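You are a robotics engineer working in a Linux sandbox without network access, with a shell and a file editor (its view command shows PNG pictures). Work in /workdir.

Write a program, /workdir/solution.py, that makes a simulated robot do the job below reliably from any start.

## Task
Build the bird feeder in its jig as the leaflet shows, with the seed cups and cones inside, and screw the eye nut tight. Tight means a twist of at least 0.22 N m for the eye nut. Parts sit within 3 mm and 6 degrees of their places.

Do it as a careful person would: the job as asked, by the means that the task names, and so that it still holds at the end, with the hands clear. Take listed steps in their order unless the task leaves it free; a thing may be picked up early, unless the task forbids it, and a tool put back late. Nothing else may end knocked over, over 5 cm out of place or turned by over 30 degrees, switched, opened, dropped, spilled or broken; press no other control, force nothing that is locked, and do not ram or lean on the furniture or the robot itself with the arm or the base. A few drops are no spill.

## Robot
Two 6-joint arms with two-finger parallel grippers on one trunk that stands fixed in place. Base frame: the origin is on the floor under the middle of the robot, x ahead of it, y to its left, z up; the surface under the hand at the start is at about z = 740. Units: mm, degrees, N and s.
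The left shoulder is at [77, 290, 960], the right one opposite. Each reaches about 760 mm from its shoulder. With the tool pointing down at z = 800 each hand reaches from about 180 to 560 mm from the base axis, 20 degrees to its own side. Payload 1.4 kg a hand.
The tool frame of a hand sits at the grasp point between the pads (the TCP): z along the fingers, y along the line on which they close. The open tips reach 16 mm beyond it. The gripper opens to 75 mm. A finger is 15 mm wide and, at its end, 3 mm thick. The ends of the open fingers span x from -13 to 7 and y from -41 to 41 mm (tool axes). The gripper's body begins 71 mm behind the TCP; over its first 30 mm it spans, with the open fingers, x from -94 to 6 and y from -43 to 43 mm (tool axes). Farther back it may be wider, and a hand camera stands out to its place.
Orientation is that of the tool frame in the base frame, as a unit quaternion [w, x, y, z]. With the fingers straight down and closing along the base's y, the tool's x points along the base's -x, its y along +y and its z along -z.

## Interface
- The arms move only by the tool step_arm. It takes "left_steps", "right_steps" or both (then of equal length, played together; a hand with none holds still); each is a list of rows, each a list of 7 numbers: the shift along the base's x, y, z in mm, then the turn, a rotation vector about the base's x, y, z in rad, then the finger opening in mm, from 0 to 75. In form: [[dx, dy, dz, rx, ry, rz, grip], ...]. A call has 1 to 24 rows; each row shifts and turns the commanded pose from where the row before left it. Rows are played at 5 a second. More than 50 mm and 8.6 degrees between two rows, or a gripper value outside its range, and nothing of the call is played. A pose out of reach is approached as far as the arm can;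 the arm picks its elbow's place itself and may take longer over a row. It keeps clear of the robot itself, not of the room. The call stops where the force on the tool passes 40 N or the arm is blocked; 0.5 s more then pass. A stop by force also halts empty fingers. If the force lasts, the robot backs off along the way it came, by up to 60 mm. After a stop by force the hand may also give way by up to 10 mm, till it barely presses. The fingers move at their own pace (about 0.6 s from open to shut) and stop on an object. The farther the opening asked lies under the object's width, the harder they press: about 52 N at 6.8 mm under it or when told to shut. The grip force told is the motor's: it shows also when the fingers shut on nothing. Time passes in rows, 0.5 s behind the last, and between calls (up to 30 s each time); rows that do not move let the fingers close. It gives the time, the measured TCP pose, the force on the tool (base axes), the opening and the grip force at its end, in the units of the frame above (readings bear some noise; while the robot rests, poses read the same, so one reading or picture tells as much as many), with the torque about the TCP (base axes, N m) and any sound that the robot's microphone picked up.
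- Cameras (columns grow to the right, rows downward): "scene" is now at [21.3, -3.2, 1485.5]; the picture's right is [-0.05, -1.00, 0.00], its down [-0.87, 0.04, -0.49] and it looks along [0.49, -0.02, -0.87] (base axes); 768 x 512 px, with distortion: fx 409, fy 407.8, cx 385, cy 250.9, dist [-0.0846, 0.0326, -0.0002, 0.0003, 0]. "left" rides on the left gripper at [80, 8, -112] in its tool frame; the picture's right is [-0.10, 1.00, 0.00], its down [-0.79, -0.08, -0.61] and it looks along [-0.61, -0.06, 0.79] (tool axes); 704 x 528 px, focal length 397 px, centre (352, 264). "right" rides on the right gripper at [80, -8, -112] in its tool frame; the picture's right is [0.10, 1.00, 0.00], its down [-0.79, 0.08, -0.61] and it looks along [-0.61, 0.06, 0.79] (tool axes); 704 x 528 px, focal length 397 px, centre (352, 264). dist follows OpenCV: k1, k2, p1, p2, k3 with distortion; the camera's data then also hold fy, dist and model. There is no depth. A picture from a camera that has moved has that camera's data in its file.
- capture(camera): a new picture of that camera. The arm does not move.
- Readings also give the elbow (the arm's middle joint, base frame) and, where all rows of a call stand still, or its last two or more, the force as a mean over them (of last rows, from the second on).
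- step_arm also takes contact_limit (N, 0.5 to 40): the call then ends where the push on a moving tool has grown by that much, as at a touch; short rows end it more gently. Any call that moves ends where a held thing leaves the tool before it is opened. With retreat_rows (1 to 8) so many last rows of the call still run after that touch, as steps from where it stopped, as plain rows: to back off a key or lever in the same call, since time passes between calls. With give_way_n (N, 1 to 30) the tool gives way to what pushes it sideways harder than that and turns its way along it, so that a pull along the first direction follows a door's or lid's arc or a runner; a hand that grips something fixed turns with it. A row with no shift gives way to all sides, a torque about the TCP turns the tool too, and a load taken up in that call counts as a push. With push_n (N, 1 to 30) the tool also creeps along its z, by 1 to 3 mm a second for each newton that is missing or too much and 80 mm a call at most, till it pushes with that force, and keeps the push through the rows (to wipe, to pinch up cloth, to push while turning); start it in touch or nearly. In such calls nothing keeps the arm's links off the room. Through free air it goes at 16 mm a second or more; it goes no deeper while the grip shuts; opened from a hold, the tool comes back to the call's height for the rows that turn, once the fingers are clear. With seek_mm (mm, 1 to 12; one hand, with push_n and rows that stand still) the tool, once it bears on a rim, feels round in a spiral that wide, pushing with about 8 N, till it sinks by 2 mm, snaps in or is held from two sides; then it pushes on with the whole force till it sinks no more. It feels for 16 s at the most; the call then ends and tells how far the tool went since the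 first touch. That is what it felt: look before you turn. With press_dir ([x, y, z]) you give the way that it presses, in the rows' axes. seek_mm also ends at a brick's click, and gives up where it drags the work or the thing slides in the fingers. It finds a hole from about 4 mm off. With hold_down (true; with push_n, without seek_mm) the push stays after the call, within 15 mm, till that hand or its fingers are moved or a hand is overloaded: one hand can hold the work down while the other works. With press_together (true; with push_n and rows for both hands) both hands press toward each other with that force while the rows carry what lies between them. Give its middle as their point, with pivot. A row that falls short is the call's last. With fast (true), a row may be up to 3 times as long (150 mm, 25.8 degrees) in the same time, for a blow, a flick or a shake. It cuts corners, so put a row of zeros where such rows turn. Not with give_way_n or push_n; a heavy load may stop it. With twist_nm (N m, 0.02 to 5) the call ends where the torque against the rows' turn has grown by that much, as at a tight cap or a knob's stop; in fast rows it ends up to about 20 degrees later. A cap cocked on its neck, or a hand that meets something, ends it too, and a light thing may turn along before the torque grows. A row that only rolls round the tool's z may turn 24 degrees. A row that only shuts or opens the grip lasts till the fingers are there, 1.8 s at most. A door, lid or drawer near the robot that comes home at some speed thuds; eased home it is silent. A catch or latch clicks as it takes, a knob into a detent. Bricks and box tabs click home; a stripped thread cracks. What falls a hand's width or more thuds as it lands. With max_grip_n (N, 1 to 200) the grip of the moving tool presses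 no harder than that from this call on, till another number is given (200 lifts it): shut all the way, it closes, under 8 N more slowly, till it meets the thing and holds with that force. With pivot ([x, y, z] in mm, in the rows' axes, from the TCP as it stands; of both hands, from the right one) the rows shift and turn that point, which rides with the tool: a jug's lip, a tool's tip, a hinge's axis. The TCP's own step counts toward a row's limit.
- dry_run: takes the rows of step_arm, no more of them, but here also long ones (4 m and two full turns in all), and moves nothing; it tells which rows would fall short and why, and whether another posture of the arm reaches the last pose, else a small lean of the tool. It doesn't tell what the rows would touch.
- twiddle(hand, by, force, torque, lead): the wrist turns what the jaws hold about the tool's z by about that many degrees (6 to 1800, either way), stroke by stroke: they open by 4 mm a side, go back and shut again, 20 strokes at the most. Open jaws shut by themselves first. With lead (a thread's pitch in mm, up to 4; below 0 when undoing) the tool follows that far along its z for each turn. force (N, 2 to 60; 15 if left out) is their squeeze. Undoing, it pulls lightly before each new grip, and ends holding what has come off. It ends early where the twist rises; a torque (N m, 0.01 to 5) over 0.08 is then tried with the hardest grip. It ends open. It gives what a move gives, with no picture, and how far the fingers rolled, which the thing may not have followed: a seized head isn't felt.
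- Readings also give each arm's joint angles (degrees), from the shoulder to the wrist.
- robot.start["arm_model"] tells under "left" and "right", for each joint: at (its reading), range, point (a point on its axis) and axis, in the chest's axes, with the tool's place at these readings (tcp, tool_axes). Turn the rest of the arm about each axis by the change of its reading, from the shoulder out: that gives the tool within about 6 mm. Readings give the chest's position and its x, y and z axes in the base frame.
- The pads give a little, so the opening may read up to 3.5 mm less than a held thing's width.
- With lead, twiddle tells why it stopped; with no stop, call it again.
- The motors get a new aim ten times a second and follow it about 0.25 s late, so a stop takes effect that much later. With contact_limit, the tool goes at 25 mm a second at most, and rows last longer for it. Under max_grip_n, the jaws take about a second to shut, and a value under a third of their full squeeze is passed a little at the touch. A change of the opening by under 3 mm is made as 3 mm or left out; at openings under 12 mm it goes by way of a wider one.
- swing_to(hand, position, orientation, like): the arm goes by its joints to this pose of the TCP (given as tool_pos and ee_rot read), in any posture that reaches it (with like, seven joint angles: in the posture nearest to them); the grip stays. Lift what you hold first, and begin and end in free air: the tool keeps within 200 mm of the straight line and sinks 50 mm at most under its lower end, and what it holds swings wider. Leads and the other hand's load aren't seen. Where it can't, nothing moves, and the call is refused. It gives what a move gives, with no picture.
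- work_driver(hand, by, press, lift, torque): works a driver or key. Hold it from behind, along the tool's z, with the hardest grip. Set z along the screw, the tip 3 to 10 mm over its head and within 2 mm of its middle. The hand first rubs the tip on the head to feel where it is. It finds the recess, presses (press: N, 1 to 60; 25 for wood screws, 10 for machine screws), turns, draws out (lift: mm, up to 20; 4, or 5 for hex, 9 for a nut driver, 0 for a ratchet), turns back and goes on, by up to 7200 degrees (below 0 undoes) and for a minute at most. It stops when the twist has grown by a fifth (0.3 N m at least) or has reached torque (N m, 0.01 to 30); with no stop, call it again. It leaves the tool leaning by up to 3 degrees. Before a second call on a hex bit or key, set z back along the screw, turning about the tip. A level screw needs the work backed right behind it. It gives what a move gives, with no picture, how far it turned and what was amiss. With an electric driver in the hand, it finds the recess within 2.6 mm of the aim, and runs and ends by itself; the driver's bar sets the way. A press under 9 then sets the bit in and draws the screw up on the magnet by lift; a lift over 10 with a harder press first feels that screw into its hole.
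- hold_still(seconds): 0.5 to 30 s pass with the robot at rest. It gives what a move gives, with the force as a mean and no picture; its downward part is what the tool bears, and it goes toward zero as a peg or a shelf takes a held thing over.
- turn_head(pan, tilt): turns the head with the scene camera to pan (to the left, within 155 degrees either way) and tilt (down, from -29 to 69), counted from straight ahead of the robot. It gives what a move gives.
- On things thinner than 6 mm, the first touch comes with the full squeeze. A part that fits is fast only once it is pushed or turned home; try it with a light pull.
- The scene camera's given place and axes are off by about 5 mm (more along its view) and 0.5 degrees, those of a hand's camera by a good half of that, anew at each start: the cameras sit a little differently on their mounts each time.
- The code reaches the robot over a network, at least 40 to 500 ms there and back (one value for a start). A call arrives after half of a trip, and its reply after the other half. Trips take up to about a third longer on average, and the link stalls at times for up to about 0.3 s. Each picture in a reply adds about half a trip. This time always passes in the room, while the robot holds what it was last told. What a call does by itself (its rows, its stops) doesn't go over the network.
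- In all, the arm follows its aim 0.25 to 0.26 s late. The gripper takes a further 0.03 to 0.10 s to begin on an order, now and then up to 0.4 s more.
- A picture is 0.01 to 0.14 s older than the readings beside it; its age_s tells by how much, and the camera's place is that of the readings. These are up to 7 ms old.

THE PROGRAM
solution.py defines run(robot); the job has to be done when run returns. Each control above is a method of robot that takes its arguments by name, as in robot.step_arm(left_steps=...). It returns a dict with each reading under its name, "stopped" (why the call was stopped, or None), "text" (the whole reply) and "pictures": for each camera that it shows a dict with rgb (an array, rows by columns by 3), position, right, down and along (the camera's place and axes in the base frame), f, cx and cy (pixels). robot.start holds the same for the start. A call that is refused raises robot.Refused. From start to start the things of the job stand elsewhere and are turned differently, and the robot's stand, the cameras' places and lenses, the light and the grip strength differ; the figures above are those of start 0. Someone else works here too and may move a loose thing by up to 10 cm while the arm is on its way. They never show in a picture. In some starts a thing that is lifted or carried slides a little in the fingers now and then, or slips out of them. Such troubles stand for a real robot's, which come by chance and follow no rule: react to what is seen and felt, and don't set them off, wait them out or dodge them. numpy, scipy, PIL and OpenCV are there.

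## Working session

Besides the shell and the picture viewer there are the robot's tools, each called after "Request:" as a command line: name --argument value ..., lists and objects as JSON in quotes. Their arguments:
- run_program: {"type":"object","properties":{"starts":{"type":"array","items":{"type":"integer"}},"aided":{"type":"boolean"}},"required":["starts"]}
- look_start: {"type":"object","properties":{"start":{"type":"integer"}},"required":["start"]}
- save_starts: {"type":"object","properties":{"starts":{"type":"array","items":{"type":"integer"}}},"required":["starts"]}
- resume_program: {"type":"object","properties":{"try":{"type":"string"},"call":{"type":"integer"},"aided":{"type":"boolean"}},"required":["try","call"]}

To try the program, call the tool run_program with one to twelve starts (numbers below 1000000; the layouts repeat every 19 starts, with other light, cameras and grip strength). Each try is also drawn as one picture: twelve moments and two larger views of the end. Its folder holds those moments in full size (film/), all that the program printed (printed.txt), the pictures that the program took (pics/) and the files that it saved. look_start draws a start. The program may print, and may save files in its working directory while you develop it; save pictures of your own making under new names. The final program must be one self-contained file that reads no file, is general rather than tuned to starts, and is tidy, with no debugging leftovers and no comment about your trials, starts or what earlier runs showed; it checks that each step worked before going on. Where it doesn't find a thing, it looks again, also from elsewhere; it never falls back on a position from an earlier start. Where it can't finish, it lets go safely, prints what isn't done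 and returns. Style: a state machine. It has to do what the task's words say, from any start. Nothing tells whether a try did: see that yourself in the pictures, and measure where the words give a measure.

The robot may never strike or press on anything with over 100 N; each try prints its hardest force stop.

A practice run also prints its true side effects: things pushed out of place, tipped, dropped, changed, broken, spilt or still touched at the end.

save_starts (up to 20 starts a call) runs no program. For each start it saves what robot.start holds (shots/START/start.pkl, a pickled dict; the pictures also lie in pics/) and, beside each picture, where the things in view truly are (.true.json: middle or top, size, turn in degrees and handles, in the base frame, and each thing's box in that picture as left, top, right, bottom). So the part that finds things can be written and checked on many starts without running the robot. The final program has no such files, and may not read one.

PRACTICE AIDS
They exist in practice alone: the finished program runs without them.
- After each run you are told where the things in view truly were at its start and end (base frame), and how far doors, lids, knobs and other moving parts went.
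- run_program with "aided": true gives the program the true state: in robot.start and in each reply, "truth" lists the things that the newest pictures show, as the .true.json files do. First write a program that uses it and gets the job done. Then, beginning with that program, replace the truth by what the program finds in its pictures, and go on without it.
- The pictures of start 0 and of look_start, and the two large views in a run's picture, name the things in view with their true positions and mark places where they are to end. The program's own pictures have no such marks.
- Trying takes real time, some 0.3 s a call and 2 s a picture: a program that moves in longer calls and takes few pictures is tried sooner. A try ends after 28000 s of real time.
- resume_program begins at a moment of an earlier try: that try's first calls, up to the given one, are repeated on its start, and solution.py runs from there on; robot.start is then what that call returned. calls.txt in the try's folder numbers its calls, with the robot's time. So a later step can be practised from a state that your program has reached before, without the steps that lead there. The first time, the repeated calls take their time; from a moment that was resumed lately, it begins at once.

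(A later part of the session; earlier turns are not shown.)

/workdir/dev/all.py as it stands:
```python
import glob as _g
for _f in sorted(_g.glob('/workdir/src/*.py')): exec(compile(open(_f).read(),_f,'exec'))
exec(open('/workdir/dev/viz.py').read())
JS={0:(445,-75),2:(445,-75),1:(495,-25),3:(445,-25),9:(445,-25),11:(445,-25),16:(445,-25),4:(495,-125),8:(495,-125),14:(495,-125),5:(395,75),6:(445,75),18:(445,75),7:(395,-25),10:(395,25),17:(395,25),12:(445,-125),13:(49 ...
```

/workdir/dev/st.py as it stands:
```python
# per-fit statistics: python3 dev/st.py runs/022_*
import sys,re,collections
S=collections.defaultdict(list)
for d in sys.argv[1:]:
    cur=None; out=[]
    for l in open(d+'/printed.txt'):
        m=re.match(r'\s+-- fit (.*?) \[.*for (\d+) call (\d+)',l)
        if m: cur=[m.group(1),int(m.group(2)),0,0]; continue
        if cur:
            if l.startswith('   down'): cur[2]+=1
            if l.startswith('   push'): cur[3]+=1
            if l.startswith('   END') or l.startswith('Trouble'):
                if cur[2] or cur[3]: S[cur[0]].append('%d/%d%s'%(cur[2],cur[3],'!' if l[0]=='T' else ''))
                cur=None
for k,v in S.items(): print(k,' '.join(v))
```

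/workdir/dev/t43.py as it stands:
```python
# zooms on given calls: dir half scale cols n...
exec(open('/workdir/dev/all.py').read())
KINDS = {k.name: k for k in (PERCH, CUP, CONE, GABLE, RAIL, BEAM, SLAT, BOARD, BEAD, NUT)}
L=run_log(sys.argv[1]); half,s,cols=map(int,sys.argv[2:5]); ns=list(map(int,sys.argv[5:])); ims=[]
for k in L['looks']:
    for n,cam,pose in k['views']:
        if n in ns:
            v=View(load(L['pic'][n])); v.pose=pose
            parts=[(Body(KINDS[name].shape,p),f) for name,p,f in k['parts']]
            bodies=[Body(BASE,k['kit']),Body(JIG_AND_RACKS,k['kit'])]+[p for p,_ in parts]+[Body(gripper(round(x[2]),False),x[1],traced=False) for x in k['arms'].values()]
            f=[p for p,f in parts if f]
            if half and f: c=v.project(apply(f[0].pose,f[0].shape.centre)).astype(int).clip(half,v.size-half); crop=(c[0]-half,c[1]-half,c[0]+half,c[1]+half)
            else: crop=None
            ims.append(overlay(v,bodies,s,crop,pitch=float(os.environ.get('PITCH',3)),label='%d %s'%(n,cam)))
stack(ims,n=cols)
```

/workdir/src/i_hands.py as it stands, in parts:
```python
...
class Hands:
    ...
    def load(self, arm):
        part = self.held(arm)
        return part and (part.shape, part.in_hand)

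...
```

View /workdir/runs/025_start116/film.png

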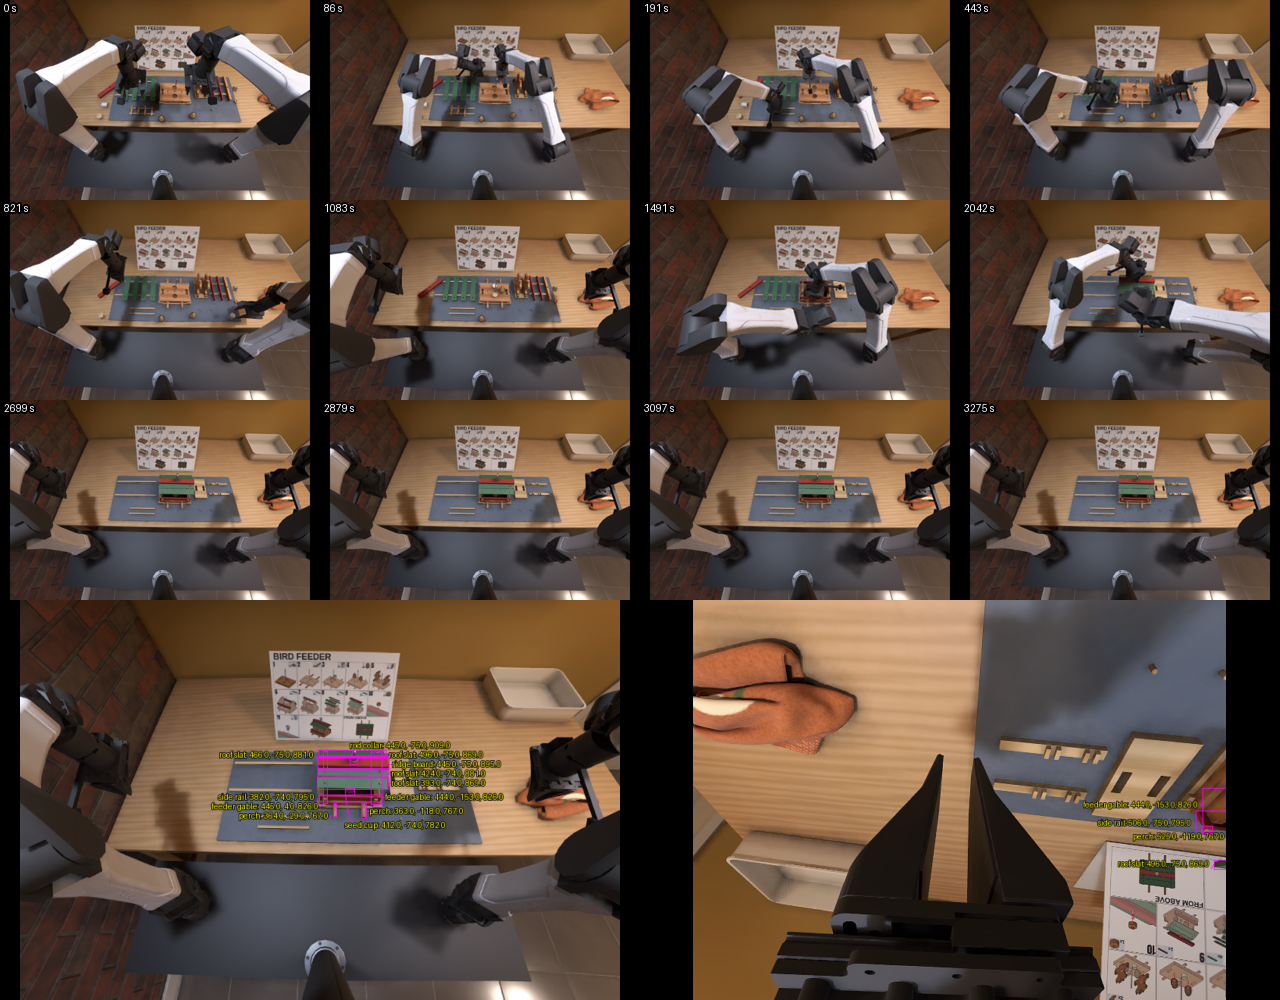

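```bash
cd /workdir; cat > dev/sm.sh <<'E'
#!/bin/bash
# short view of a run's log
grep -E "==|--|Trouble|END|pressed|DEV|heard|stopped|REACH|Error|tight\.|built|Not done|^wall" $1/printed.txt | sed -E 's/ +/ /g; s/ g \[[^]]*\]//; s/ F \[.*//; s/stopped in row.*hand\)://' | cut -c1-${2:-150} | uniq
E
chmod +x dev/sm.sh; dev/sm.sh runs/025_start116 | head -110; python3 dev/st.py runs/025_start116 runs/025_start108
```

```text
 == take perch [-128 142 -17] for 0 call 26 cost 5.3 right z [ 0.3 0. -0.9] [ 0.3 0. -0.9] stop 0 sl 42 3s
 -- fit perch [-129 142 14] for 0 call 35 cost 1.7 right z [ 0.3 -0. -0.9] [ 0.3 -0. -0.9] stop 0 sl 40 0s
 END [0.4 0.2 1.5] tilt [-0.5 2. 0.3]
 == take perch [-128 184 -17] for 1 call 54 cost 9.0 right z [ 0.5 0. -0.9] [ 0.5 0. -0.9] stop 0 sl 38 2s
 -- fit perch [-130 184 46] for 1 call 64 cost 2.5 right z [ 0.5 0. -0.9] [ 0.5 -0. -0.9] stop 0 sl 36 0s
 END [ 0.6 -0.6 2.1] tilt [-0.4 2.1 0. ]
 == take perch [-128 226 -17] for 2 call 83 cost 4.5 left z [ 0.2 0. -1. ] [ 0.2 0. -1. ] stop 0 sl 25 2s
 -- fit perch [-127 225 18] for 2 call 93 cost 0.8 left z [ 0.2 -0. -1. ] [ 0.2 -0. -1. ] stop 0 sl 26 0s
 END [-0.5 -0.1 1.8] tilt [-0. -1.9 -0.7]
 == take perch [-128 268 -17] for 3 call 113 cost 3.9 left z [ 0.2 0. -1. ] [ 0.2 0. -1. ] stop 0 sl 42 1s
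 -- fit perch [-128 267 16] for 3 call 124 cost 0.2 left z [ 0.2 -0. -1. ] [ 0.2 -0. -1. ] stop 0 sl 42 0s
 END [-0.4 -0.2 1.5] tilt [ 0.1 -1.8 -0.5]
 == take seed cup [-90 467 -23] for 4 call 143 cost 16.1 left z [ 0. 0. -1.] [-0. -0. -1.] stop 0 sl 25 RELAY 18s
 -- set_down seed cup [-88 469 7] for 4 call 152 cost 14.5 left z [-0. -0. -1.] [-0. -0. -1.] stop 0 sl 24 RELAY 10s
 == take seed cup [-145 358 -15] for 4 call 164 cost 10.0 left z [ 0. -0.5 -0.8] [-0.2 -0.8 -0.5] stop 0 sl 24 0s
 -- set_down seed cup [-144 367 5] for 4 call 177 cost 7.2 left z [ 0. -0.5 -0.9] [-0. -0.7 -0.7] stop 0 sl 39 RELAY 22s
 == take seed cup [-152 4 -28] for 4 call 189 cost 3.4 right z [-0.1 0.1 -1. ] [-0. 0.2 -1. ] stop 0 sl 22 5s
 -- fit seed cup [-152 3 2] for 4 call 200 cost 3.4 right z [-0.1 0.1 -1. ] [-0.1 0.2 -1. ] stop 0 sl 15 0s
 END [-0.7 -1.2 -2.7] tilt [-0. -4.6 -0. ]
Trouble: the seed cup is not quite in its seat.
 == take seed cup [ 33 -1 -12] for 4 call 246 cost 10.0 right z [ 0. 0.2 -1. ] [-0. 0.2 -1. ] stop 0 sl 22 3s
 -- fit seed cup [ 27 -19 123] for 4 call 257 cost 3.8 right z [ 0. 0.2 -1. ] [-0.1 0.2 -1. ] stop 0 sl 22 0s
 END [ 0.2 -1. -2.5] tilt [2.6 0.6 0. ]
Trouble: the seed cup is not quite in its seat.
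 == take seed cup [ 32 -1 -12] for 4 call 300 cost 9.5 right z [-0.1 0.1 -1. ] [-0. 0.2 -1. ] stop 0 sl 22 1s
 -- set_down seed cup [48 -6 83] for 4 call 312 cost 2.4 right z [ 0.1 0.3 -1. ] [ 0. 0.2 -1. ] stop 0 sl 43 0s
 == take seed cup [-162 -342 -28] for 4 call 323 cost 6.7 right z [ 0. 0.2 -1. ] [-0. 0.2 -1. ] stop 0 sl 22 1s
 -- fit seed cup [-161 -344 1] for 4 call 332 cost 4.0 right z [ 0. 0.2 -1. ] [-0. 0.2 -1. ] stop 0 sl 22 0s
 END [-0.5 -1.9 -2.2] tilt [ 2.7 -1.2 0. ]
 == take seed cup [-169 450 -38] for 5 call 356 cost 4.9 left z [-0.3 0.2 -0.9] [ 0.3 0.2 -0.9] stop 0 sl 19 3s
 -- fit seed cup [-166 451 -6] for 5 call 367 cost 5.7 left z [-0.3 0.2 -0.9] [ 0.3 0.2 -0.9] stop 0 sl 19 0s
 END [ 0.2 0.3 -1.3] tilt [ 0.3 -0.2 -0. ]
 == take cone [-160 -104 -30] for 6 call 385 cost 1.8 right z [ 0.1 -0.1 -1. ] [ 0.1 -0.2 -1. ] stop 0 sl 29 2s
 -- fit cone [-160 -108 2] for 6 call 397 cost 0.9 right z [ 0.1 -0.1 -1. ] [ 0.1 -0.1 -1. ] stop 0 sl 30 0s
 END [ 1.4 0.8 -0.5] tilt [-1.2 1.2 -0. ]
 == take cone [-182 83 -29] for 7 call 417 cost 1.7 right z [ 0. -0. -1.] [-0. 0. -1.] stop 0 sl 16 1s
Trouble: no way was found for the arm.
 == take cone [-182 83 -29] for 7 call 431 cost 3.1 left z [ 0. -0. -1.] [-0. -0. -1.] stop 0 sl 17 1s
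 -- fit cone [-181 80 -2] for 7 call 441 cost 2.3 left z [-0. 0. -1.] [ 0. 0. -1.] stop 0 sl 17 0s
 END [0.8 1.7 0.2] tilt [-2.1 2.2 0. ]
 == take gable [ 40 -150 -14] for 8 call 461 cost 1.4 right z [ 0.3 0. -0.9] [ 0.3 0. -0.9] stop 0 sl 32 1s
 -- fit gable [ 41 -150 27] for 8 call 472 cost 0.6 right z [ 0.3 -0. -0.9] [ 0.3 -0. -0.9] stop 0 sl 31 0s
 END [-0.1 0.5 -1. -0.1 0.7 -1. ] tilt [-0. -0. -0.2]
 == take gable [ 40 -200 -14] for 9 call 501 cost 0.8 right z [ 0.3 0. -0.9] [ 0.3 0. -0.9] stop 0 sl 47 0s
 -- fit gable [ 43 -200 27] for 9 call 510 cost 0.5 right z [ 0.3 0. -0.9] [ 0.3 0. -0.9] stop 0 sl 47 0s
 END [-0.5 0.3 -0.2 -0.5 0.2 -0.2] tilt [-0.1 -0.1 0.1]
 == take side rail [ 40 -255 -7] for 10 call 538 cost 3.4 right z [ 0.3 0. -0.9] [-0. 0.3 -0.9] stop 0 sl 24 3s
 -- fit side rail [ 44 -255 28] for 10 call 547 cost 2.1 right z [ 0.4 -0. -0.9] [-0. 0.3 -0.9] stop 0 sl 23 0s
 END [-0.4 -0. 0.6 -0.3 -0. 0.2] tilt [-0.2 0.1 -0. ]
 == take side rail [ 40 -305 -7] for 11 call 573 cost 2.5 right z [ 0.2 0. -1. ] [-0. 0.2 -1. ] stop 0 sl 40 2s
 -- fit side rail [ 41 -305 26] for 11 call 582 cost 1.4 right z [ 0.2 0. -1. ] [ 0. 0.2 -1. ] stop 0 sl 41 0s
 END [ 0.4 0.8 -0.5 0.4 0.8 0.1] tilt [ 0.2 1.2 -0. ]
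 == take ridge beam [ 41 -358 -8] for 12 call 608 cost 3.4 right z [ 0.5 -0. -0.9] [-0. 0.5 -0.9] stop 0 sl 30 1s
 -- fit ridge beam [ 38 -359 25] for 12 call 617 cost 2.2 right z [ 0.5 -0. -0.9] [ 0. 0.5 -0.9] stop 0 sl 30 0s
 -- fit ridge beam [ 1 6 186] for 12 call 620 cost 2.3 right z [ 0. 0.5 -0.9] [ 0. 0.5 -0.9] stop 0 sl 30 0s
 END [-0.2 -0.5 -0.4 -0.4 -0.5 0.1] tilt [0.2 0.7 0.1]
 == take roof slat [ 40 142 -18] for 13 call 656 cost 5.3 left z [ 0.2 0. -1. ] [ 0.4 -0.2 -0.9] stop 0.0 sl 40 2s
 -- fit roof slat [ 41 143 73] for 13 call 668 cost 0.6 left z [ 0.2 0. -1. ] [ 0.4 -0.2 -0.9] stop 0.0 sl 40 0s
 END [-0. -0.1 -0.2 -0.1 -0.1 -0.9] tilt [-0.3 0.4 0. ]
 == take roof slat [ 40 202 -18] for 14 call 689 cost 10.3 right z [ 0.8 0. -0.6] [-0.1 0.8 -0.6] stop 0.0 sl 10 0s
 -- fit roof slat [ 42 202 14] for 14 call 701 cost 6.2 right z [ 0.8 0. -0.6] [-0.1 0.8 -0.6] stop 0.0 sl 10 0s
 END [-0.9 -0.6 -1.5 0. -0.6 -1.4] tilt [ 0. -3.8 -0.4]
 == take roof slat [ 40 262 -18] for 15 call 731 cost 17.3 left z [ 0.8 0. -0.6] [-0.1 -0.8 -0.6] stop 6.0 sl 26 1s
 -- fit roof slat [ 43 262 13] for 15 call 740 cost 13.5 left z [ 0.8 0. -0.6] [-0.1 -0.8 -0.6] stop 6.0 sl 26 0s
 END [-1.2 2.2 -1.2 -0.9 2.2 -1.1] tilt [ 0. -2. -0.1]
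 == take roof slat [ 40 322 -18] for 16 call 765 cost 12.0 left z [ 0.2 0. -1. ] [ 0.2 -0.2 -1. ] stop 4.6 sl 24 4s
 -- fit roof slat [ 43 321 13] for 16 call 774 cost 9.7 left z [ 0.2 0. -1. ] [ 0.2 -0.2 -1. ] stop 4.6 sl 25 0s
 END [ 1.3 1.7 -3.7 1.1 1.7 -3.8] tilt [-0. 12.2 0.1]
 pressed [ 1.8 -0.1 -0.6] [-0.2 -1.9 5.6]
 END [ 0.7 0.4 -0.7 0.7 0.4 -0.7] tilt [-0. 0.6 0. ]
 == take ridge board [ 40 437 -28] for 17 call 810 cost 7.8 left z [ 0.5 -0.5 -0.7] [ 0. -0.6 -0.8] stop 8 sl 34 2s
 -- fit ridge board [ 41 438 5] for 17 call 819 cost 4.9 left z [ 0.5 -0.5 -0.7] [ 0. -0.6 -0.8] stop 8 sl 34 0s
 END [ 0.3 0.4 -0.6] tilt [ 0.1 -0.7 0.2]
 == take spacer [ -55 -406 -25] for 18 call 837 cost 9.2 right z [ 0. 0.2 -1. ] [-0. 0.2 -1. ] stop 6 sl 5 4s
 -- fit spacer [ -55 -406 9] for 18 call 847 cost 4.6 right z [ 0. 0.2 -1. ] [-0. 0.2 -1. ] stop 6 sl 5 0s
 END [ 0. 0.2 -2.1] tilt [ 0.3 -0.4 -0. ]
 == take eye nut [ 34 -425 -27] for 19 call 866 cost 21.7 right z [ 0.5 -0.2 -0.8] [-0. -0.6 -0.8] stop 0 sl 21 RELAY 5s
 == take eye nut [ 33 -424 -24] for 19 call 872 cost 26.3 right z [ 0.1 -0. -1. ] [-0. -0.1 -1. ] stop 0 sl 37 RELAY 8s
 -- set_down eye nut [ 30 -423 5] for 19 call 881 cost 14.6 right z [ 0.1 -0. -1. ] [ 0.1 0.1 -1. ] stop 0 sl 41 RELAY 7s
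 == take eye nut [-164 -384 -17] for 19 call 892 cost 8.2 right z [-0.2 -0.2 -1. ] [ 1. 0. -0.] stop 0 sl 7 0s
 -- fit eye nut [-162 -384 15] for 19 call 901 cost 5.4 right z [-0.2 -0.2 -1. ] [1. 0. 0.] stop 0 sl 7 0s
 END [-0.4 0.1 1.2] tilt [-0.4 0.7 -0. ]
 [1071] stopped:  the torque grew by the amount asked; the commanded pose is now the measured one
Trouble: the eye nut binds before it is down.
 [1146] stopped:  the torque grew by the amount asked; the commanded pose is now the measured one
Trouble: the eye nut binds before it is down.
 [1181] stopped:  the torque grew by the amount asked; the commanded pose is now the measured one
Trouble: the eye nut binds before it is down.
 [1214] stopped:  the torque grew by the amount asked; the commanded pose is now the measured one
Trouble: the eye nut binds before it is down.
 [1250] stopped:  the torque grew by the amount asked; the commanded pose is now the measured one
Trouble: the eye nut binds before it is down.
 [1285] stopped:  the torque grew by the amount asked; the commanded pose is now the measured one
Trouble: the eye nut binds before it is down.
 [1381] stopped:  the torque grew by the amount asked; the commanded pose is now the measured one
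Trouble: the eye nut binds before it is down.
 [1415] stopped:  the torque grew by the amount asked; the commanded pose is now the measured one
Trouble: the eye nut binds before it is down.
 [1449] stopped:  the torque grew by the amount asked; the commanded pose is now the measured one
Trouble: the eye nut binds before it is down.
Not done: tighten the eye nut.
wall 6684 {'step_arm': 5103, 'capture': 551} cpu 360 MB 577
perch 1/1 1/1 1/1 1/1 1/1 1/2 1/1 1/1
seed cup 2/4 2/5 1/4 1/2 1/3 2/1
cone 1/1 1/1 1/5
gable 2/1 2/1 1/1 2/1
side rail 2/1 2/1 7/0 2/1
ridge beam 3/6 4/7
roof slat 1/1 2/3 2/0 2/0 3/1 1/3
ridge board 1/2
spacer 1/1
eye nut 1/0
```

```bash
cd /workdir; export OMP_NUM_THREADS=1; awk '/Put in: eye nut/{f=1} f' runs/025_start116/printed.txt | grep -v "look\|survey" | sed -E 's/ +/ /g' | awk '/^ shut/{s=$0;next} /^ turned/{t=$0;next} /^ nut/{print s, "|", t, "|", $0; s="";t="";next} {print}' | cut -c1-170 | head -75;  grep -c heard runs/025_start116/printed.txt; PITCH=5 python3 dev/t43.py runs/025_start116 70 3 3 1393 1410 1460 >/dev/null 2>&1; ls -la pics/z.png; grep -n "look" runs/025_start116/printed.txt | awk -F'#' '{print $2}' | cut -d' ' -f1 | tr '\n' ' ' | grep -o " 8[2-6][0-9]\| 9[0-2][0-9]" | tr -d '\n'
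```

```text
Put in: eye nut.
 |  |  nut [ 0.5 0. 141. ] 89.3 89.4
 shut 31.1 [-1.9 -1.9 0.4] [ 5. -3. 2.] |  turned -19.1 31.1 [ 0.6 -0.5 1.9] [0. 2. 8.] |  nut [ 1. -0.4 140.4] 70.6 70.3
 shut 6.3 [2.2 1.5 4.4] [-8. 7. -6.] |  turned -90.6 6.2 [-1.2 -2.4 0.2] [1. 9. 3.] |  nut [ 0.1 -0.1 141. ] -19.8 -20.0
 shut 31.1 [-2.3 -0.1 0.2] [ 3. -1. -5.] |  turned -90.0 31.1 [-1.6 -1.7 0.5] [-6. -2. 3.] |  nut [ 0.9 -0.4 139.8] -110.4 -109.8
 shut 6.5 [-0.6 0.8 0. ] [-4. 9. 2.] |  turned -89.5 6.5 [-1.4 -1.9 0.2] [-4. 3. 7.] |  nut [ 0.3 -0.2 140.4] 160.5 160.1
 shut 31.1 [-2.8 -0.7 0.1] [ 1. -6. 0.] |  turned -90.0 31.1 [-2.2 -1.3 0.2] [-3. 2. 2.] |  nut [ 0.8 -0.4 139.4] 69.7 70.5
 shut 6.2 [-2.4 -1.3 0.3] [-2. -8. -2.] |  turned -89.2 6.0 [-1.6 -1.6 -0.1] [-15. 2. 6.] |  nut [ -0. -0.1 140. ] -19.1 -19.5
 shut 31.1 [-2. -0.9 0. ] [-1. -8. -4.] |  turned -90.6 31.1 [-3.1 -0.7 0.5] [-3. 1. 7.] |  nut [ 0.9 -0.4 138.9] -110.0 -109.7
 shut 6.0 [-2.9 -1.4 0.3] [ 1. -6. -4.] |  turned -89.4 6.0 [-1.3 -1.1 0.1] [-12. 3. 6.] |  nut [ 0.1 -0.1 139.5] 161.0 160.6
 shut 31.0 [-3. -0.9 0. ] [ 0. -11. 2.] |  turned -90.7 31.0 [-3.6 -1.1 0.3] [-8. 2. 7.] |  nut [ 0.8 -0.4 138.5] 69.7 70.3
 shut 6.3 [-1.7 -0.1 -0.4] [ 12. -13. -2.] |  turned -89.2 6.3 [-0.9 -0.5 1.9] [-10. 11. 9.] |  nut [ -0.1 -0.1 138.8] -19.3 -19.6
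 shut 31.0 [1.9 1.2 3. ] [-1. 12. -1.] |  turned -90.3 31.0 [-2.6 -1.3 0.4] [-7. 4. 7.] |  nut [ 0.6 -0.4 138. ] -110.0 -109.6
 shut 6.0 [-3.1 -1.7 0.4] [13. -8. -3.] |  turned -90.0 6.0 [-2.2 -1.5 -0.6] [ -8. -28. 7.] |  nut [ -0.1 -0.1 138.5] 160.6 160.0
 shut 31.2 [-3.2 -0.2 0.4] [-5. -6. 2.] |  turned -90.0 31.1 [-2.2 -1.6 0.4] [-4. 4. 3.] |  nut [ 0.6 -0.3 137.6] 70.6 70.6
 shut 6.2 [ 1.7 -0.1 2.1] [ 0. 12. 1.] |  turned -90.0 6.2 [-1.2 -0.8 0.3] [-19. 4. 4.] |  nut [ -0.2 -0.1 138. ] -19.1 -19.4
 shut 31.0 [-3. -1.3 0.7] [ -4. -14. -8.] |  turned -90.3 31.0 [-3.4 -2.8 1.3] [ 3. -1. 4.] |  nut [ 0.7 -0.3 137.1] -109.5 -109.4
 shut 6.0 [-3. -0.3 0.6] [ 19. -15. -5.] |  turned -90.3 6.0 [-3.9 -1. 0.2] [ -9. -32. 6.] |  nut [ -0.1 -0.1 137.4] 160.8 160.2
 shut 31.4 [-2.5 -0.9 0.2] [-3. 0. 2.] |  turned -91.3 18.9 [-1.5 -1.4 -0.6] [-1. -2. 5.] |  nut [ -0.4 0.1 137.7] 67.6 69.5
 shut 31.1 [-2.1 -0.1 0. ] [0. 0. 2.] |  turned -88.4 16.1 [1.8 0.5 1.8] [ 1. 4. -2.] |  nut [ 0.1 -0.1 137.4] -20.2 -20.8
 shut 31.1 [-1.2 -0.6 0.9] [-2. 0. -6.] |  turned -89.8 29.0 [-2.6 -1.9 -0.5] [0. 2. 0.] |  nut [ 0.3 -0. 137. ] -84.5 -110.0
 tighten 3.0 3.4 30.5 [-3.3 -1.7 -0.5] [ 8. -21. 11.]
 tighten 0.7 1.1 30.5 [-2.2 -2.3 0.4] [ 7. -7. 12.]
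 tighten -1.5 -1.2 30.5 [-2.8 -3.3 -0.7] [19. -9. 11.]
 tighten -3.7 -3.6 30.5 [-0.9 -2.6 0.2] [ 21. -11. 10.]
 tighten -6.0 -5.7 30.5 [-2.3 -2.1 0.3] [ 21. -13. 10.]
 tighten -8.3 -8.1 30.5 [-2.9 -2.9 -0.3] [19. -7. 13.]
 tighten -10.5 -10.4 30.5 [-2.4 -3.4 -0.3] [ 30. -18. 16.]
 tighten -12.6 -12.5 30.5 [-1.4 -3.3 0. ] [ 17. -15. 7.]
 tighten -15.0 -14.5 30.5 [-1. -2.4 -0.3] [ 5. 20. 11.]
 tighten -17.3 -16.8 30.5 [-1.4 -1.9 -0.2] [ 7. 10. 14.]
 tighten -19.4 -19.0 30.5 [-1.3 -1.9 1. ] [ 7. 15. 9.]
 tighten -21.7 -21.3 30.5 [-2.7 -3.1 -0.2] [ 18. -23. 15.]
 tighten -23.8 -23.6 30.5 [-2.8 -3.6 -0.9] [ 30. -22. 15.]
 tighten -25.9 -25.0 30.5 [-0.2 -2.2 0.7] [ 1. 21. 16.]
 tighten -28.0 -27.4 30.5 [-2.1 -2.1 -0.3] [ 21. -16. 16.]
 tighten -30.1 -29.5 30.5 [-0.3 -3.5 -0.2] [15. 16. 17.]
 shut 30.5 [-0.2 -1.2 0.2] [21. 1. 4.] |  turned -35.0 30.5 [-0.3 -3.5 -0.2] [15. 16. 17.] |  nut [ 0.8 0.1 136.6] -121.1 -119.5
 [1071] stopped: stopped in row 5 (right hand): the torque grew by the amount asked; the commanded pose is now the measured one
 shut 6.0 [-2.5 0.4 -0.4] [ 2. -5. 4.] |  turned -15.0 6.0 [-1.8 -1.5 -1.1] [ 11. 4. -15.] |  nut [ 0.2 1. 136.8] -135.1 -136.0
 tighten 42.1 43.5 6.0 [ 1.3 -0.5 4. ] [ 3. -12. 25.]
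 tighten 40.4 41.7 6.0 [ 1. -1.6 3.8] [18. -1. 22.]
 tighten 38.6 40.0 6.0 [ 1.7 -0.1 2. ] [-20. 30. 30.]
 tighten 37.1 38.9 6.0 [-4. -2.4 -2.2] [ 14. -20. 23.]
 tighten 35.3 37.1 6.0 [ 0.2 -0.3 -1. ] [ 32. -28. 29.]
 tighten 33.8 35.6 6.0 [0. 0.2 1.2] [ 12. -22. 32.]
 tighten 32.4 34.0 6.0 [ 1.2 -0.2 1.1] [ 2. -5. 24.]
 tighten 30.6 32.7 6.0 [-1.5 -1.5 -1.5] [ 6. -15. 35.]
 tighten 29.3 31.0 6.0 [-2.4 -1.3 -4.9] [ 16. -17. 28.]
 tighten 27.7 29.6 6.0 [-0.2 -1.3 -1. ] [ 0. 24. 33.]
 tighten 26.4 28.4 6.0 [-2.2 -2.3 -0.2] [ 21. -27. 35.]
 tighten 25.1 26.7 6.0 [ 0.7 -1.2 2.3] [ 27. -21. 36.]
 tighten 23.8 25.6 6.0 [-1.5 -2.8 -0.1] [ 20. -26. 32.]
 tighten 22.4 24.2 6.0 [-5.3 -3.4 1.4] [ 28. -26. 39.]
 tighten 21.2 23.2 6.0 [-0.9 -1.1 -0.6] [-9. 26. 35.]
 tighten 19.9 21.8 6.0 [ 1.1 -1.6 2.7] [ 45. -25. 37.]
 tighten 18.7 20.5 6.0 [-1. -1.3 1.2] [ 21. -10. 35.]
 tighten 17.4 19.5 6.0 [-3. -3.9 -0.2] [ 30. -30. 40.]
 tighten 16.3 18.6 6.0 [2.3 0.1 1.2] [-8. 42. 33.]
 tighten 14.9 17.0 6.0 [-0.8 -2.7 0.3] [12. 10. 40.]
 tighten 13.8 15.9 6.0 [-2.6 -2.2 0.2] [21. -7. 36.]
 tighten 12.6 14.7 6.0 [-0.9 -2.1 -0.4] [ 0. 30. 38.]
 tighten 11.4 13.5 6.0 [-1.3 -3.2 0.2] [-3. 34. 37.]
 tighten 10.2 12.3 6.0 [-1.6 -3. -0.4] [ 28. -24. 42.]
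 tighten 9.2 11.3 6.0 [-0.1 -1.6 3.2] [20. 4. 41.]
 tighten 8.1 10.0 6.0 [-1.9 -1.8 -0.3] [17. -6. 40.]
 tighten 7.0 9.1 6.0 [-2.2 -3. 0.3] [ 24. -28. 39.]
 tighten 5.9 8.1 6.0 [ 0. -0.9 4.1] [ 6. -18. 38.]
 tighten 4.7 6.7 6.0 [-2.8 -2.8 0.6] [ 19. -22. 43.]
 tighten 3.7 6.0 6.0 [-1. -2.7 1.6] [18. -9. 38.]
 tighten 2.5 4.9 6.0 [ 0.2 -1.5 0. ] [ 13. -19. 44.]
 tighten 1.6 3.9 6.0 [-2.4 -2.1 0.2] [ 13. -21. 44.]
 tighten 0.6 3.1 6.0 [ 0.6 -1.8 -0.3] [26. 10. 47.]
 tighten -0.2 2.1 6.0 [-3.4 -2.2 0.7] [ 14. -18. 46.]
 tighten -1.0 1.5 6.0 [ 1.3 -0.5 0.6] [ 1. 28. 47.]
0
-rw-r--r-- 1 agent agent 688121 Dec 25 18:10 pics/z.png
 821 824 828 835 841 843 847 851 854 858 864 901 906 909 913 919 925
```

View /workdir/pics/z.png

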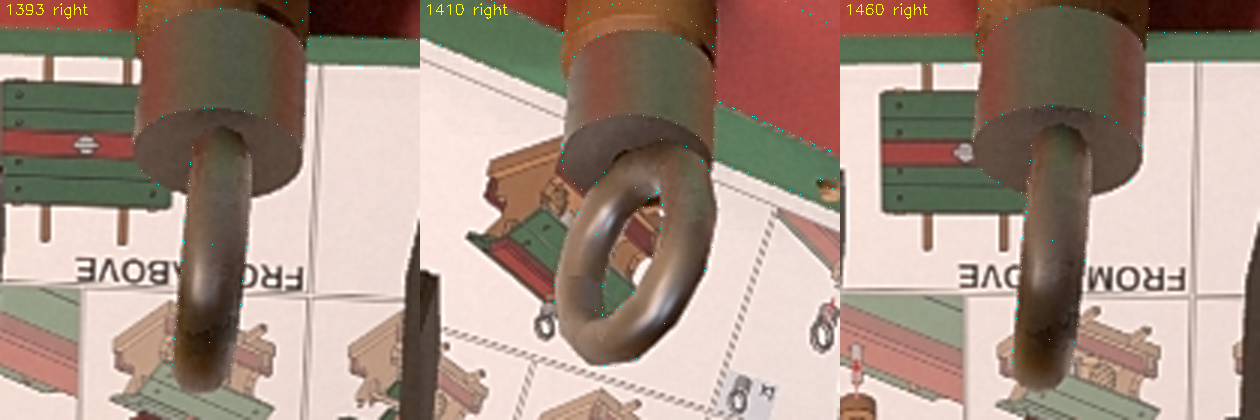

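```bash
cd /workdir; python3 - <<'E'
import json,glob,collections
S=collections.defaultdict(list)
for f in sorted(glob.glob('shots/*/pics/*.true.json')):
    J=json.load(open(f))
    if not S: print(json.dumps(J)[:500])
    for t in (J if isinstance(J,list) else J['things']):
        S[t['name']].append((t.get('size'),(t.get('middle') or t.get('top'))[2]))
for k,v in S.items(): print(k,collections.Counter(map(str,v)).most_common(4))
E
PITCH=4 python3 dev/t43.py runs/025_start116 60 3 4 841 843 851 852 854 855 864 865 >/dev/null 2>&1
```

```text
{"time_s": 0.0, "things": [{"name": "feeder gable", "centre": [485.0, -225.0, 811.0], "size": [144.0, 12.0, 125.0], "yaw": 0.0, "tilt": 0, "foot_top_z": [748.0, 873.0], "box": [0, 254, 94, 412]}, {"name": "feeder gable", "centre": [485.0, -275.0, 811.0], "size": [144.0, 12.0, 125.0], "yaw": 0.0, "tilt": 0, "foot_top_z": [748.0, 873.0], "box": [0, 299, 3, 409]}, {"name": "side rail", "centre": [485.0, -330.0, 771.0], "size": [188.0, 6.0, 26.0], "yaw": 0.0, "tilt": 0, "foot_top_z": [758.0, 784.0]}Traceback (most recent call last):
  File "<stdin>", line 7, in <module>
TypeError: 'NoneType' object is not subscriptable
```

View /workdir/pics/z.png

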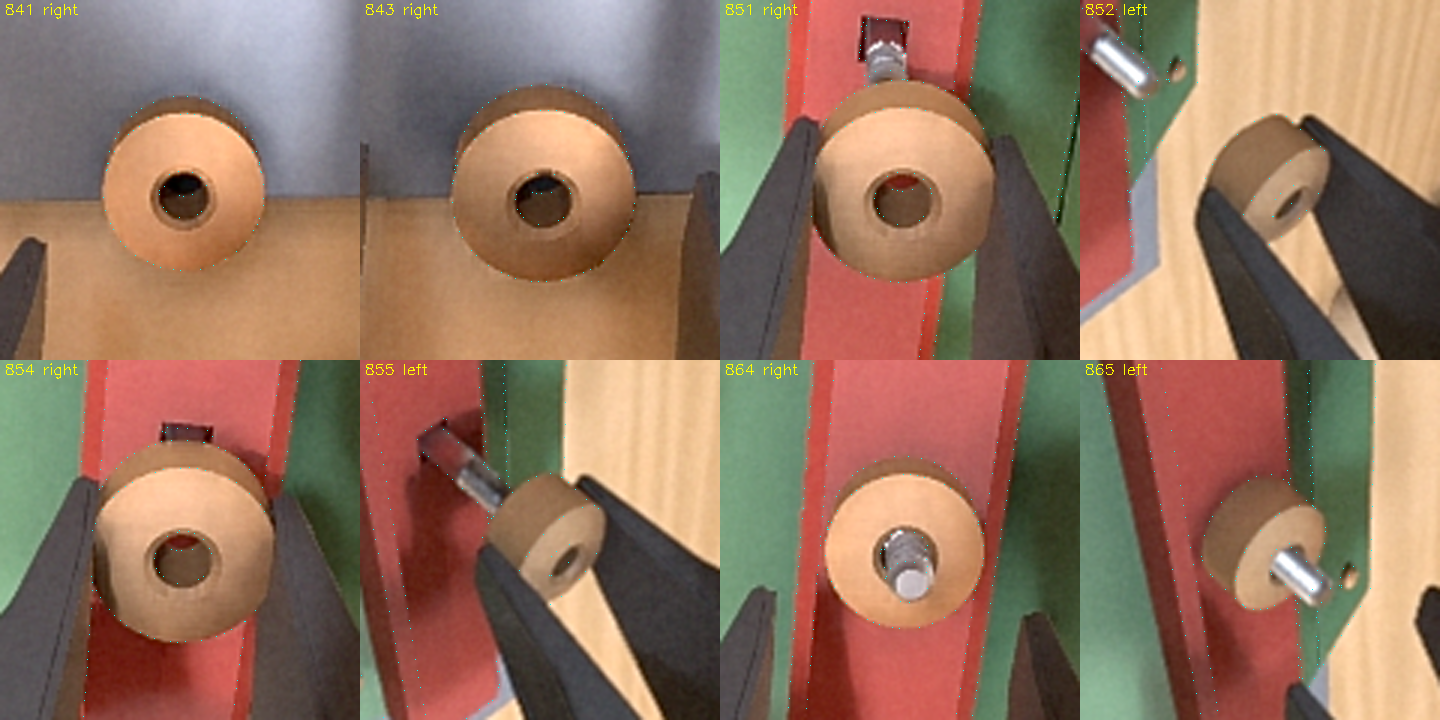

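```bash
cd /workdir; export OMP_NUM_THREADS=1; python3 - <<'E'
import json,glob,collections
S=collections.defaultdict(list)
for f in sorted(glob.glob('shots/*/pics/*.true.json')):
    for t in json.load(open(f))['things']:
        S[t['name']].append((t.get('size'),t.get('foot_top_z')))
for k,v in S.items(): print(k,collections.Counter(map(str,v)).most_common(3))
E
cat dev/fitpar.py | head -50; ls runs/025_start116 runs/025_start116/film | head -30
```

```text
feeder gable [('([144.0, 12.0, 125.0], [748.0, 873.0])', 114)]
side rail [('([188.0, 6.0, 26.0], [758.0, 784.0])', 114)]
ridge beam [('([188.0, 14.0, 24.0], [758.0, 782.0])', 39), ('([188.0, 14.0, 24.0], [748.0, 772.0])', 12), ('([188.0, 14.0, 24.0], [746.0, 785.0])', 3)]
roof slat [('([200.0, 32.0, 7.0], [756.0, 763.0])', 228)]
ridge board [('([200.0, 30.0, 15.0], [756.0, 771.0])', 12), ('([200.0, 30.0, 15.0], [740.0, 772.0])', 9), ('([200.0, 30.0, 15.0], [740.0, 763.0])', 9)]
perch [('([10.0, 66.0, 10.0], [756.0, 766.0])', 228)]
seed cup [('([30.0, 30.0, 40.0], [740.0, 779.0])', 45), ('([30.0, 30.0, 40.0], [748.0, 787.0])', 6), ('([30.0, 30.0, 40.0], [735.0, 775.0])', 3)]
seeded cone [('([36.0, 36.0, 54.0], [748.0, 802.0])', 51), ('([36.0, 36.0, 54.0], [740.0, 794.0])', 6)]
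for f in('src/a_head.py','src/b_shapes.py','src/f_vision.py','dev/model.py','dev/viz.py'): exec(open('/workdir/'+f).read())
def fitpar(build,par,names,views,poses_of,iters=(4,3,2,1.4,1,1),fixed_views=False,free_bodies=None):
    """views: list of View; poses_of(B,view)-> list of (shape name,pose)"""
    par=dict(par)
    for width in iters:
        S,B=build(par); D={}
        for n in names:
            p=dict(par); p[n]+=.03; S2,B2=build(p); d={}
            for k in S:
                if len(S[k].pieces)==len(S2[k].pieces) and all(np.array_equal(a.corners,b.corners) for u,v in zip(S[k].pieces,S2[k].pieces) for a,b in zip(u,v)): continue
                o=S[k].outline; o2=S2[k].outline
                dist,i=cKDTree(np.c_[o2[0],2*abs(o2[1])]).query(np.c_[o[0],2*abs(o[1])])
                dd=o2[0][i]-o[0]; dd-=o[1]*(dd*o[1]).sum(1)[:,None]; dd[np.linalg.norm(dd,axis=1)>.12]=0; d[k]=dd/.03
            D[n]=(d,B2)
        trees={k:cKDTree(S[k].outline[0]) for k in S}
        H=np.eye(len(names))/3**2; g=np.zeros(len(names)); sup=[]
        for v in views:
            PB=poses_of(B,v); bodies=[Body(S[n],p) for n,p in PB]
            tr=Trace(v,bodies,pitch=3); v.cov=None
            if not fixed_views: adjust([tr],[v],(2,1.4,1,1))
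            tr.measure(int(2.5*width)+1); off,w=tr.match(width); sup.append(tr.support()[0])
            A=np.zeros((len(off),len(names))); m=np.einsum('ni,nij->nj',tr.across,tr.motion)
            idx=np.zeros(len(off),int)
            for j,(n,p) in enumerate(PB):
                s=tr.owner==j
                if s.any(): idx[s]=trees[n].query(tr.place[s])[1]
            for c,n in enumerate(names):
                d,B2=D[n]; PB2=poses_of(B2,v)
                for j,(k,p) in enumerate(PB):
                    s=tr.owner==j
                    if k in d: A[s,c]+=((d[k][idx[s]]@p[:3,:3].T)*m[s]).sum(1)
                    if not np.array_equal(PB2[j][1],p): A[s,c]+=((apply(PB2[j][1],tr.place[s])-tr.points[s])/.03*m[s]).sum(1)
            if not fixed_views:
                C=np.einsum('ni,nij->nj',tr.across,tr.jacobian(v.pose[:3,3])); Cw=C.T*w
                P=np.linalg.solve(Cw@C+1e-6*np.eye(6),Cw); A=A-C@(P@A); off=off-C@(P@off)
            H+=(A.T*w)@A; g+=(A.T*w)@off
        st=np.linalg.solve(H,g); sd=np.sqrt(np.diag(np.linalg.inv(H)))
        for n,s in zip(names,st): par[n]+=s
        print(width,np.mean(sup),abs(st).max(),flush=True)
    print(', '.join(f'{n}={par[n]:.2f}'+(f'(~{s:.1f})' if s>.25 else '') for n,s in zip(names,sd)))
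    return par
runs/025_start116:
calls.txt
film
film.png
log.pkl
pics
printed.txt
solution.py

runs/025_start116/film:
00_0s.png
01_86s.png
02_191s.png
03_443s.png
04_821s.png
05_1083s.png
06_1491s.png
07_2042s.png
08_2699s.png
09_2879s.png
10_3097s.png
11_3275s.png
```

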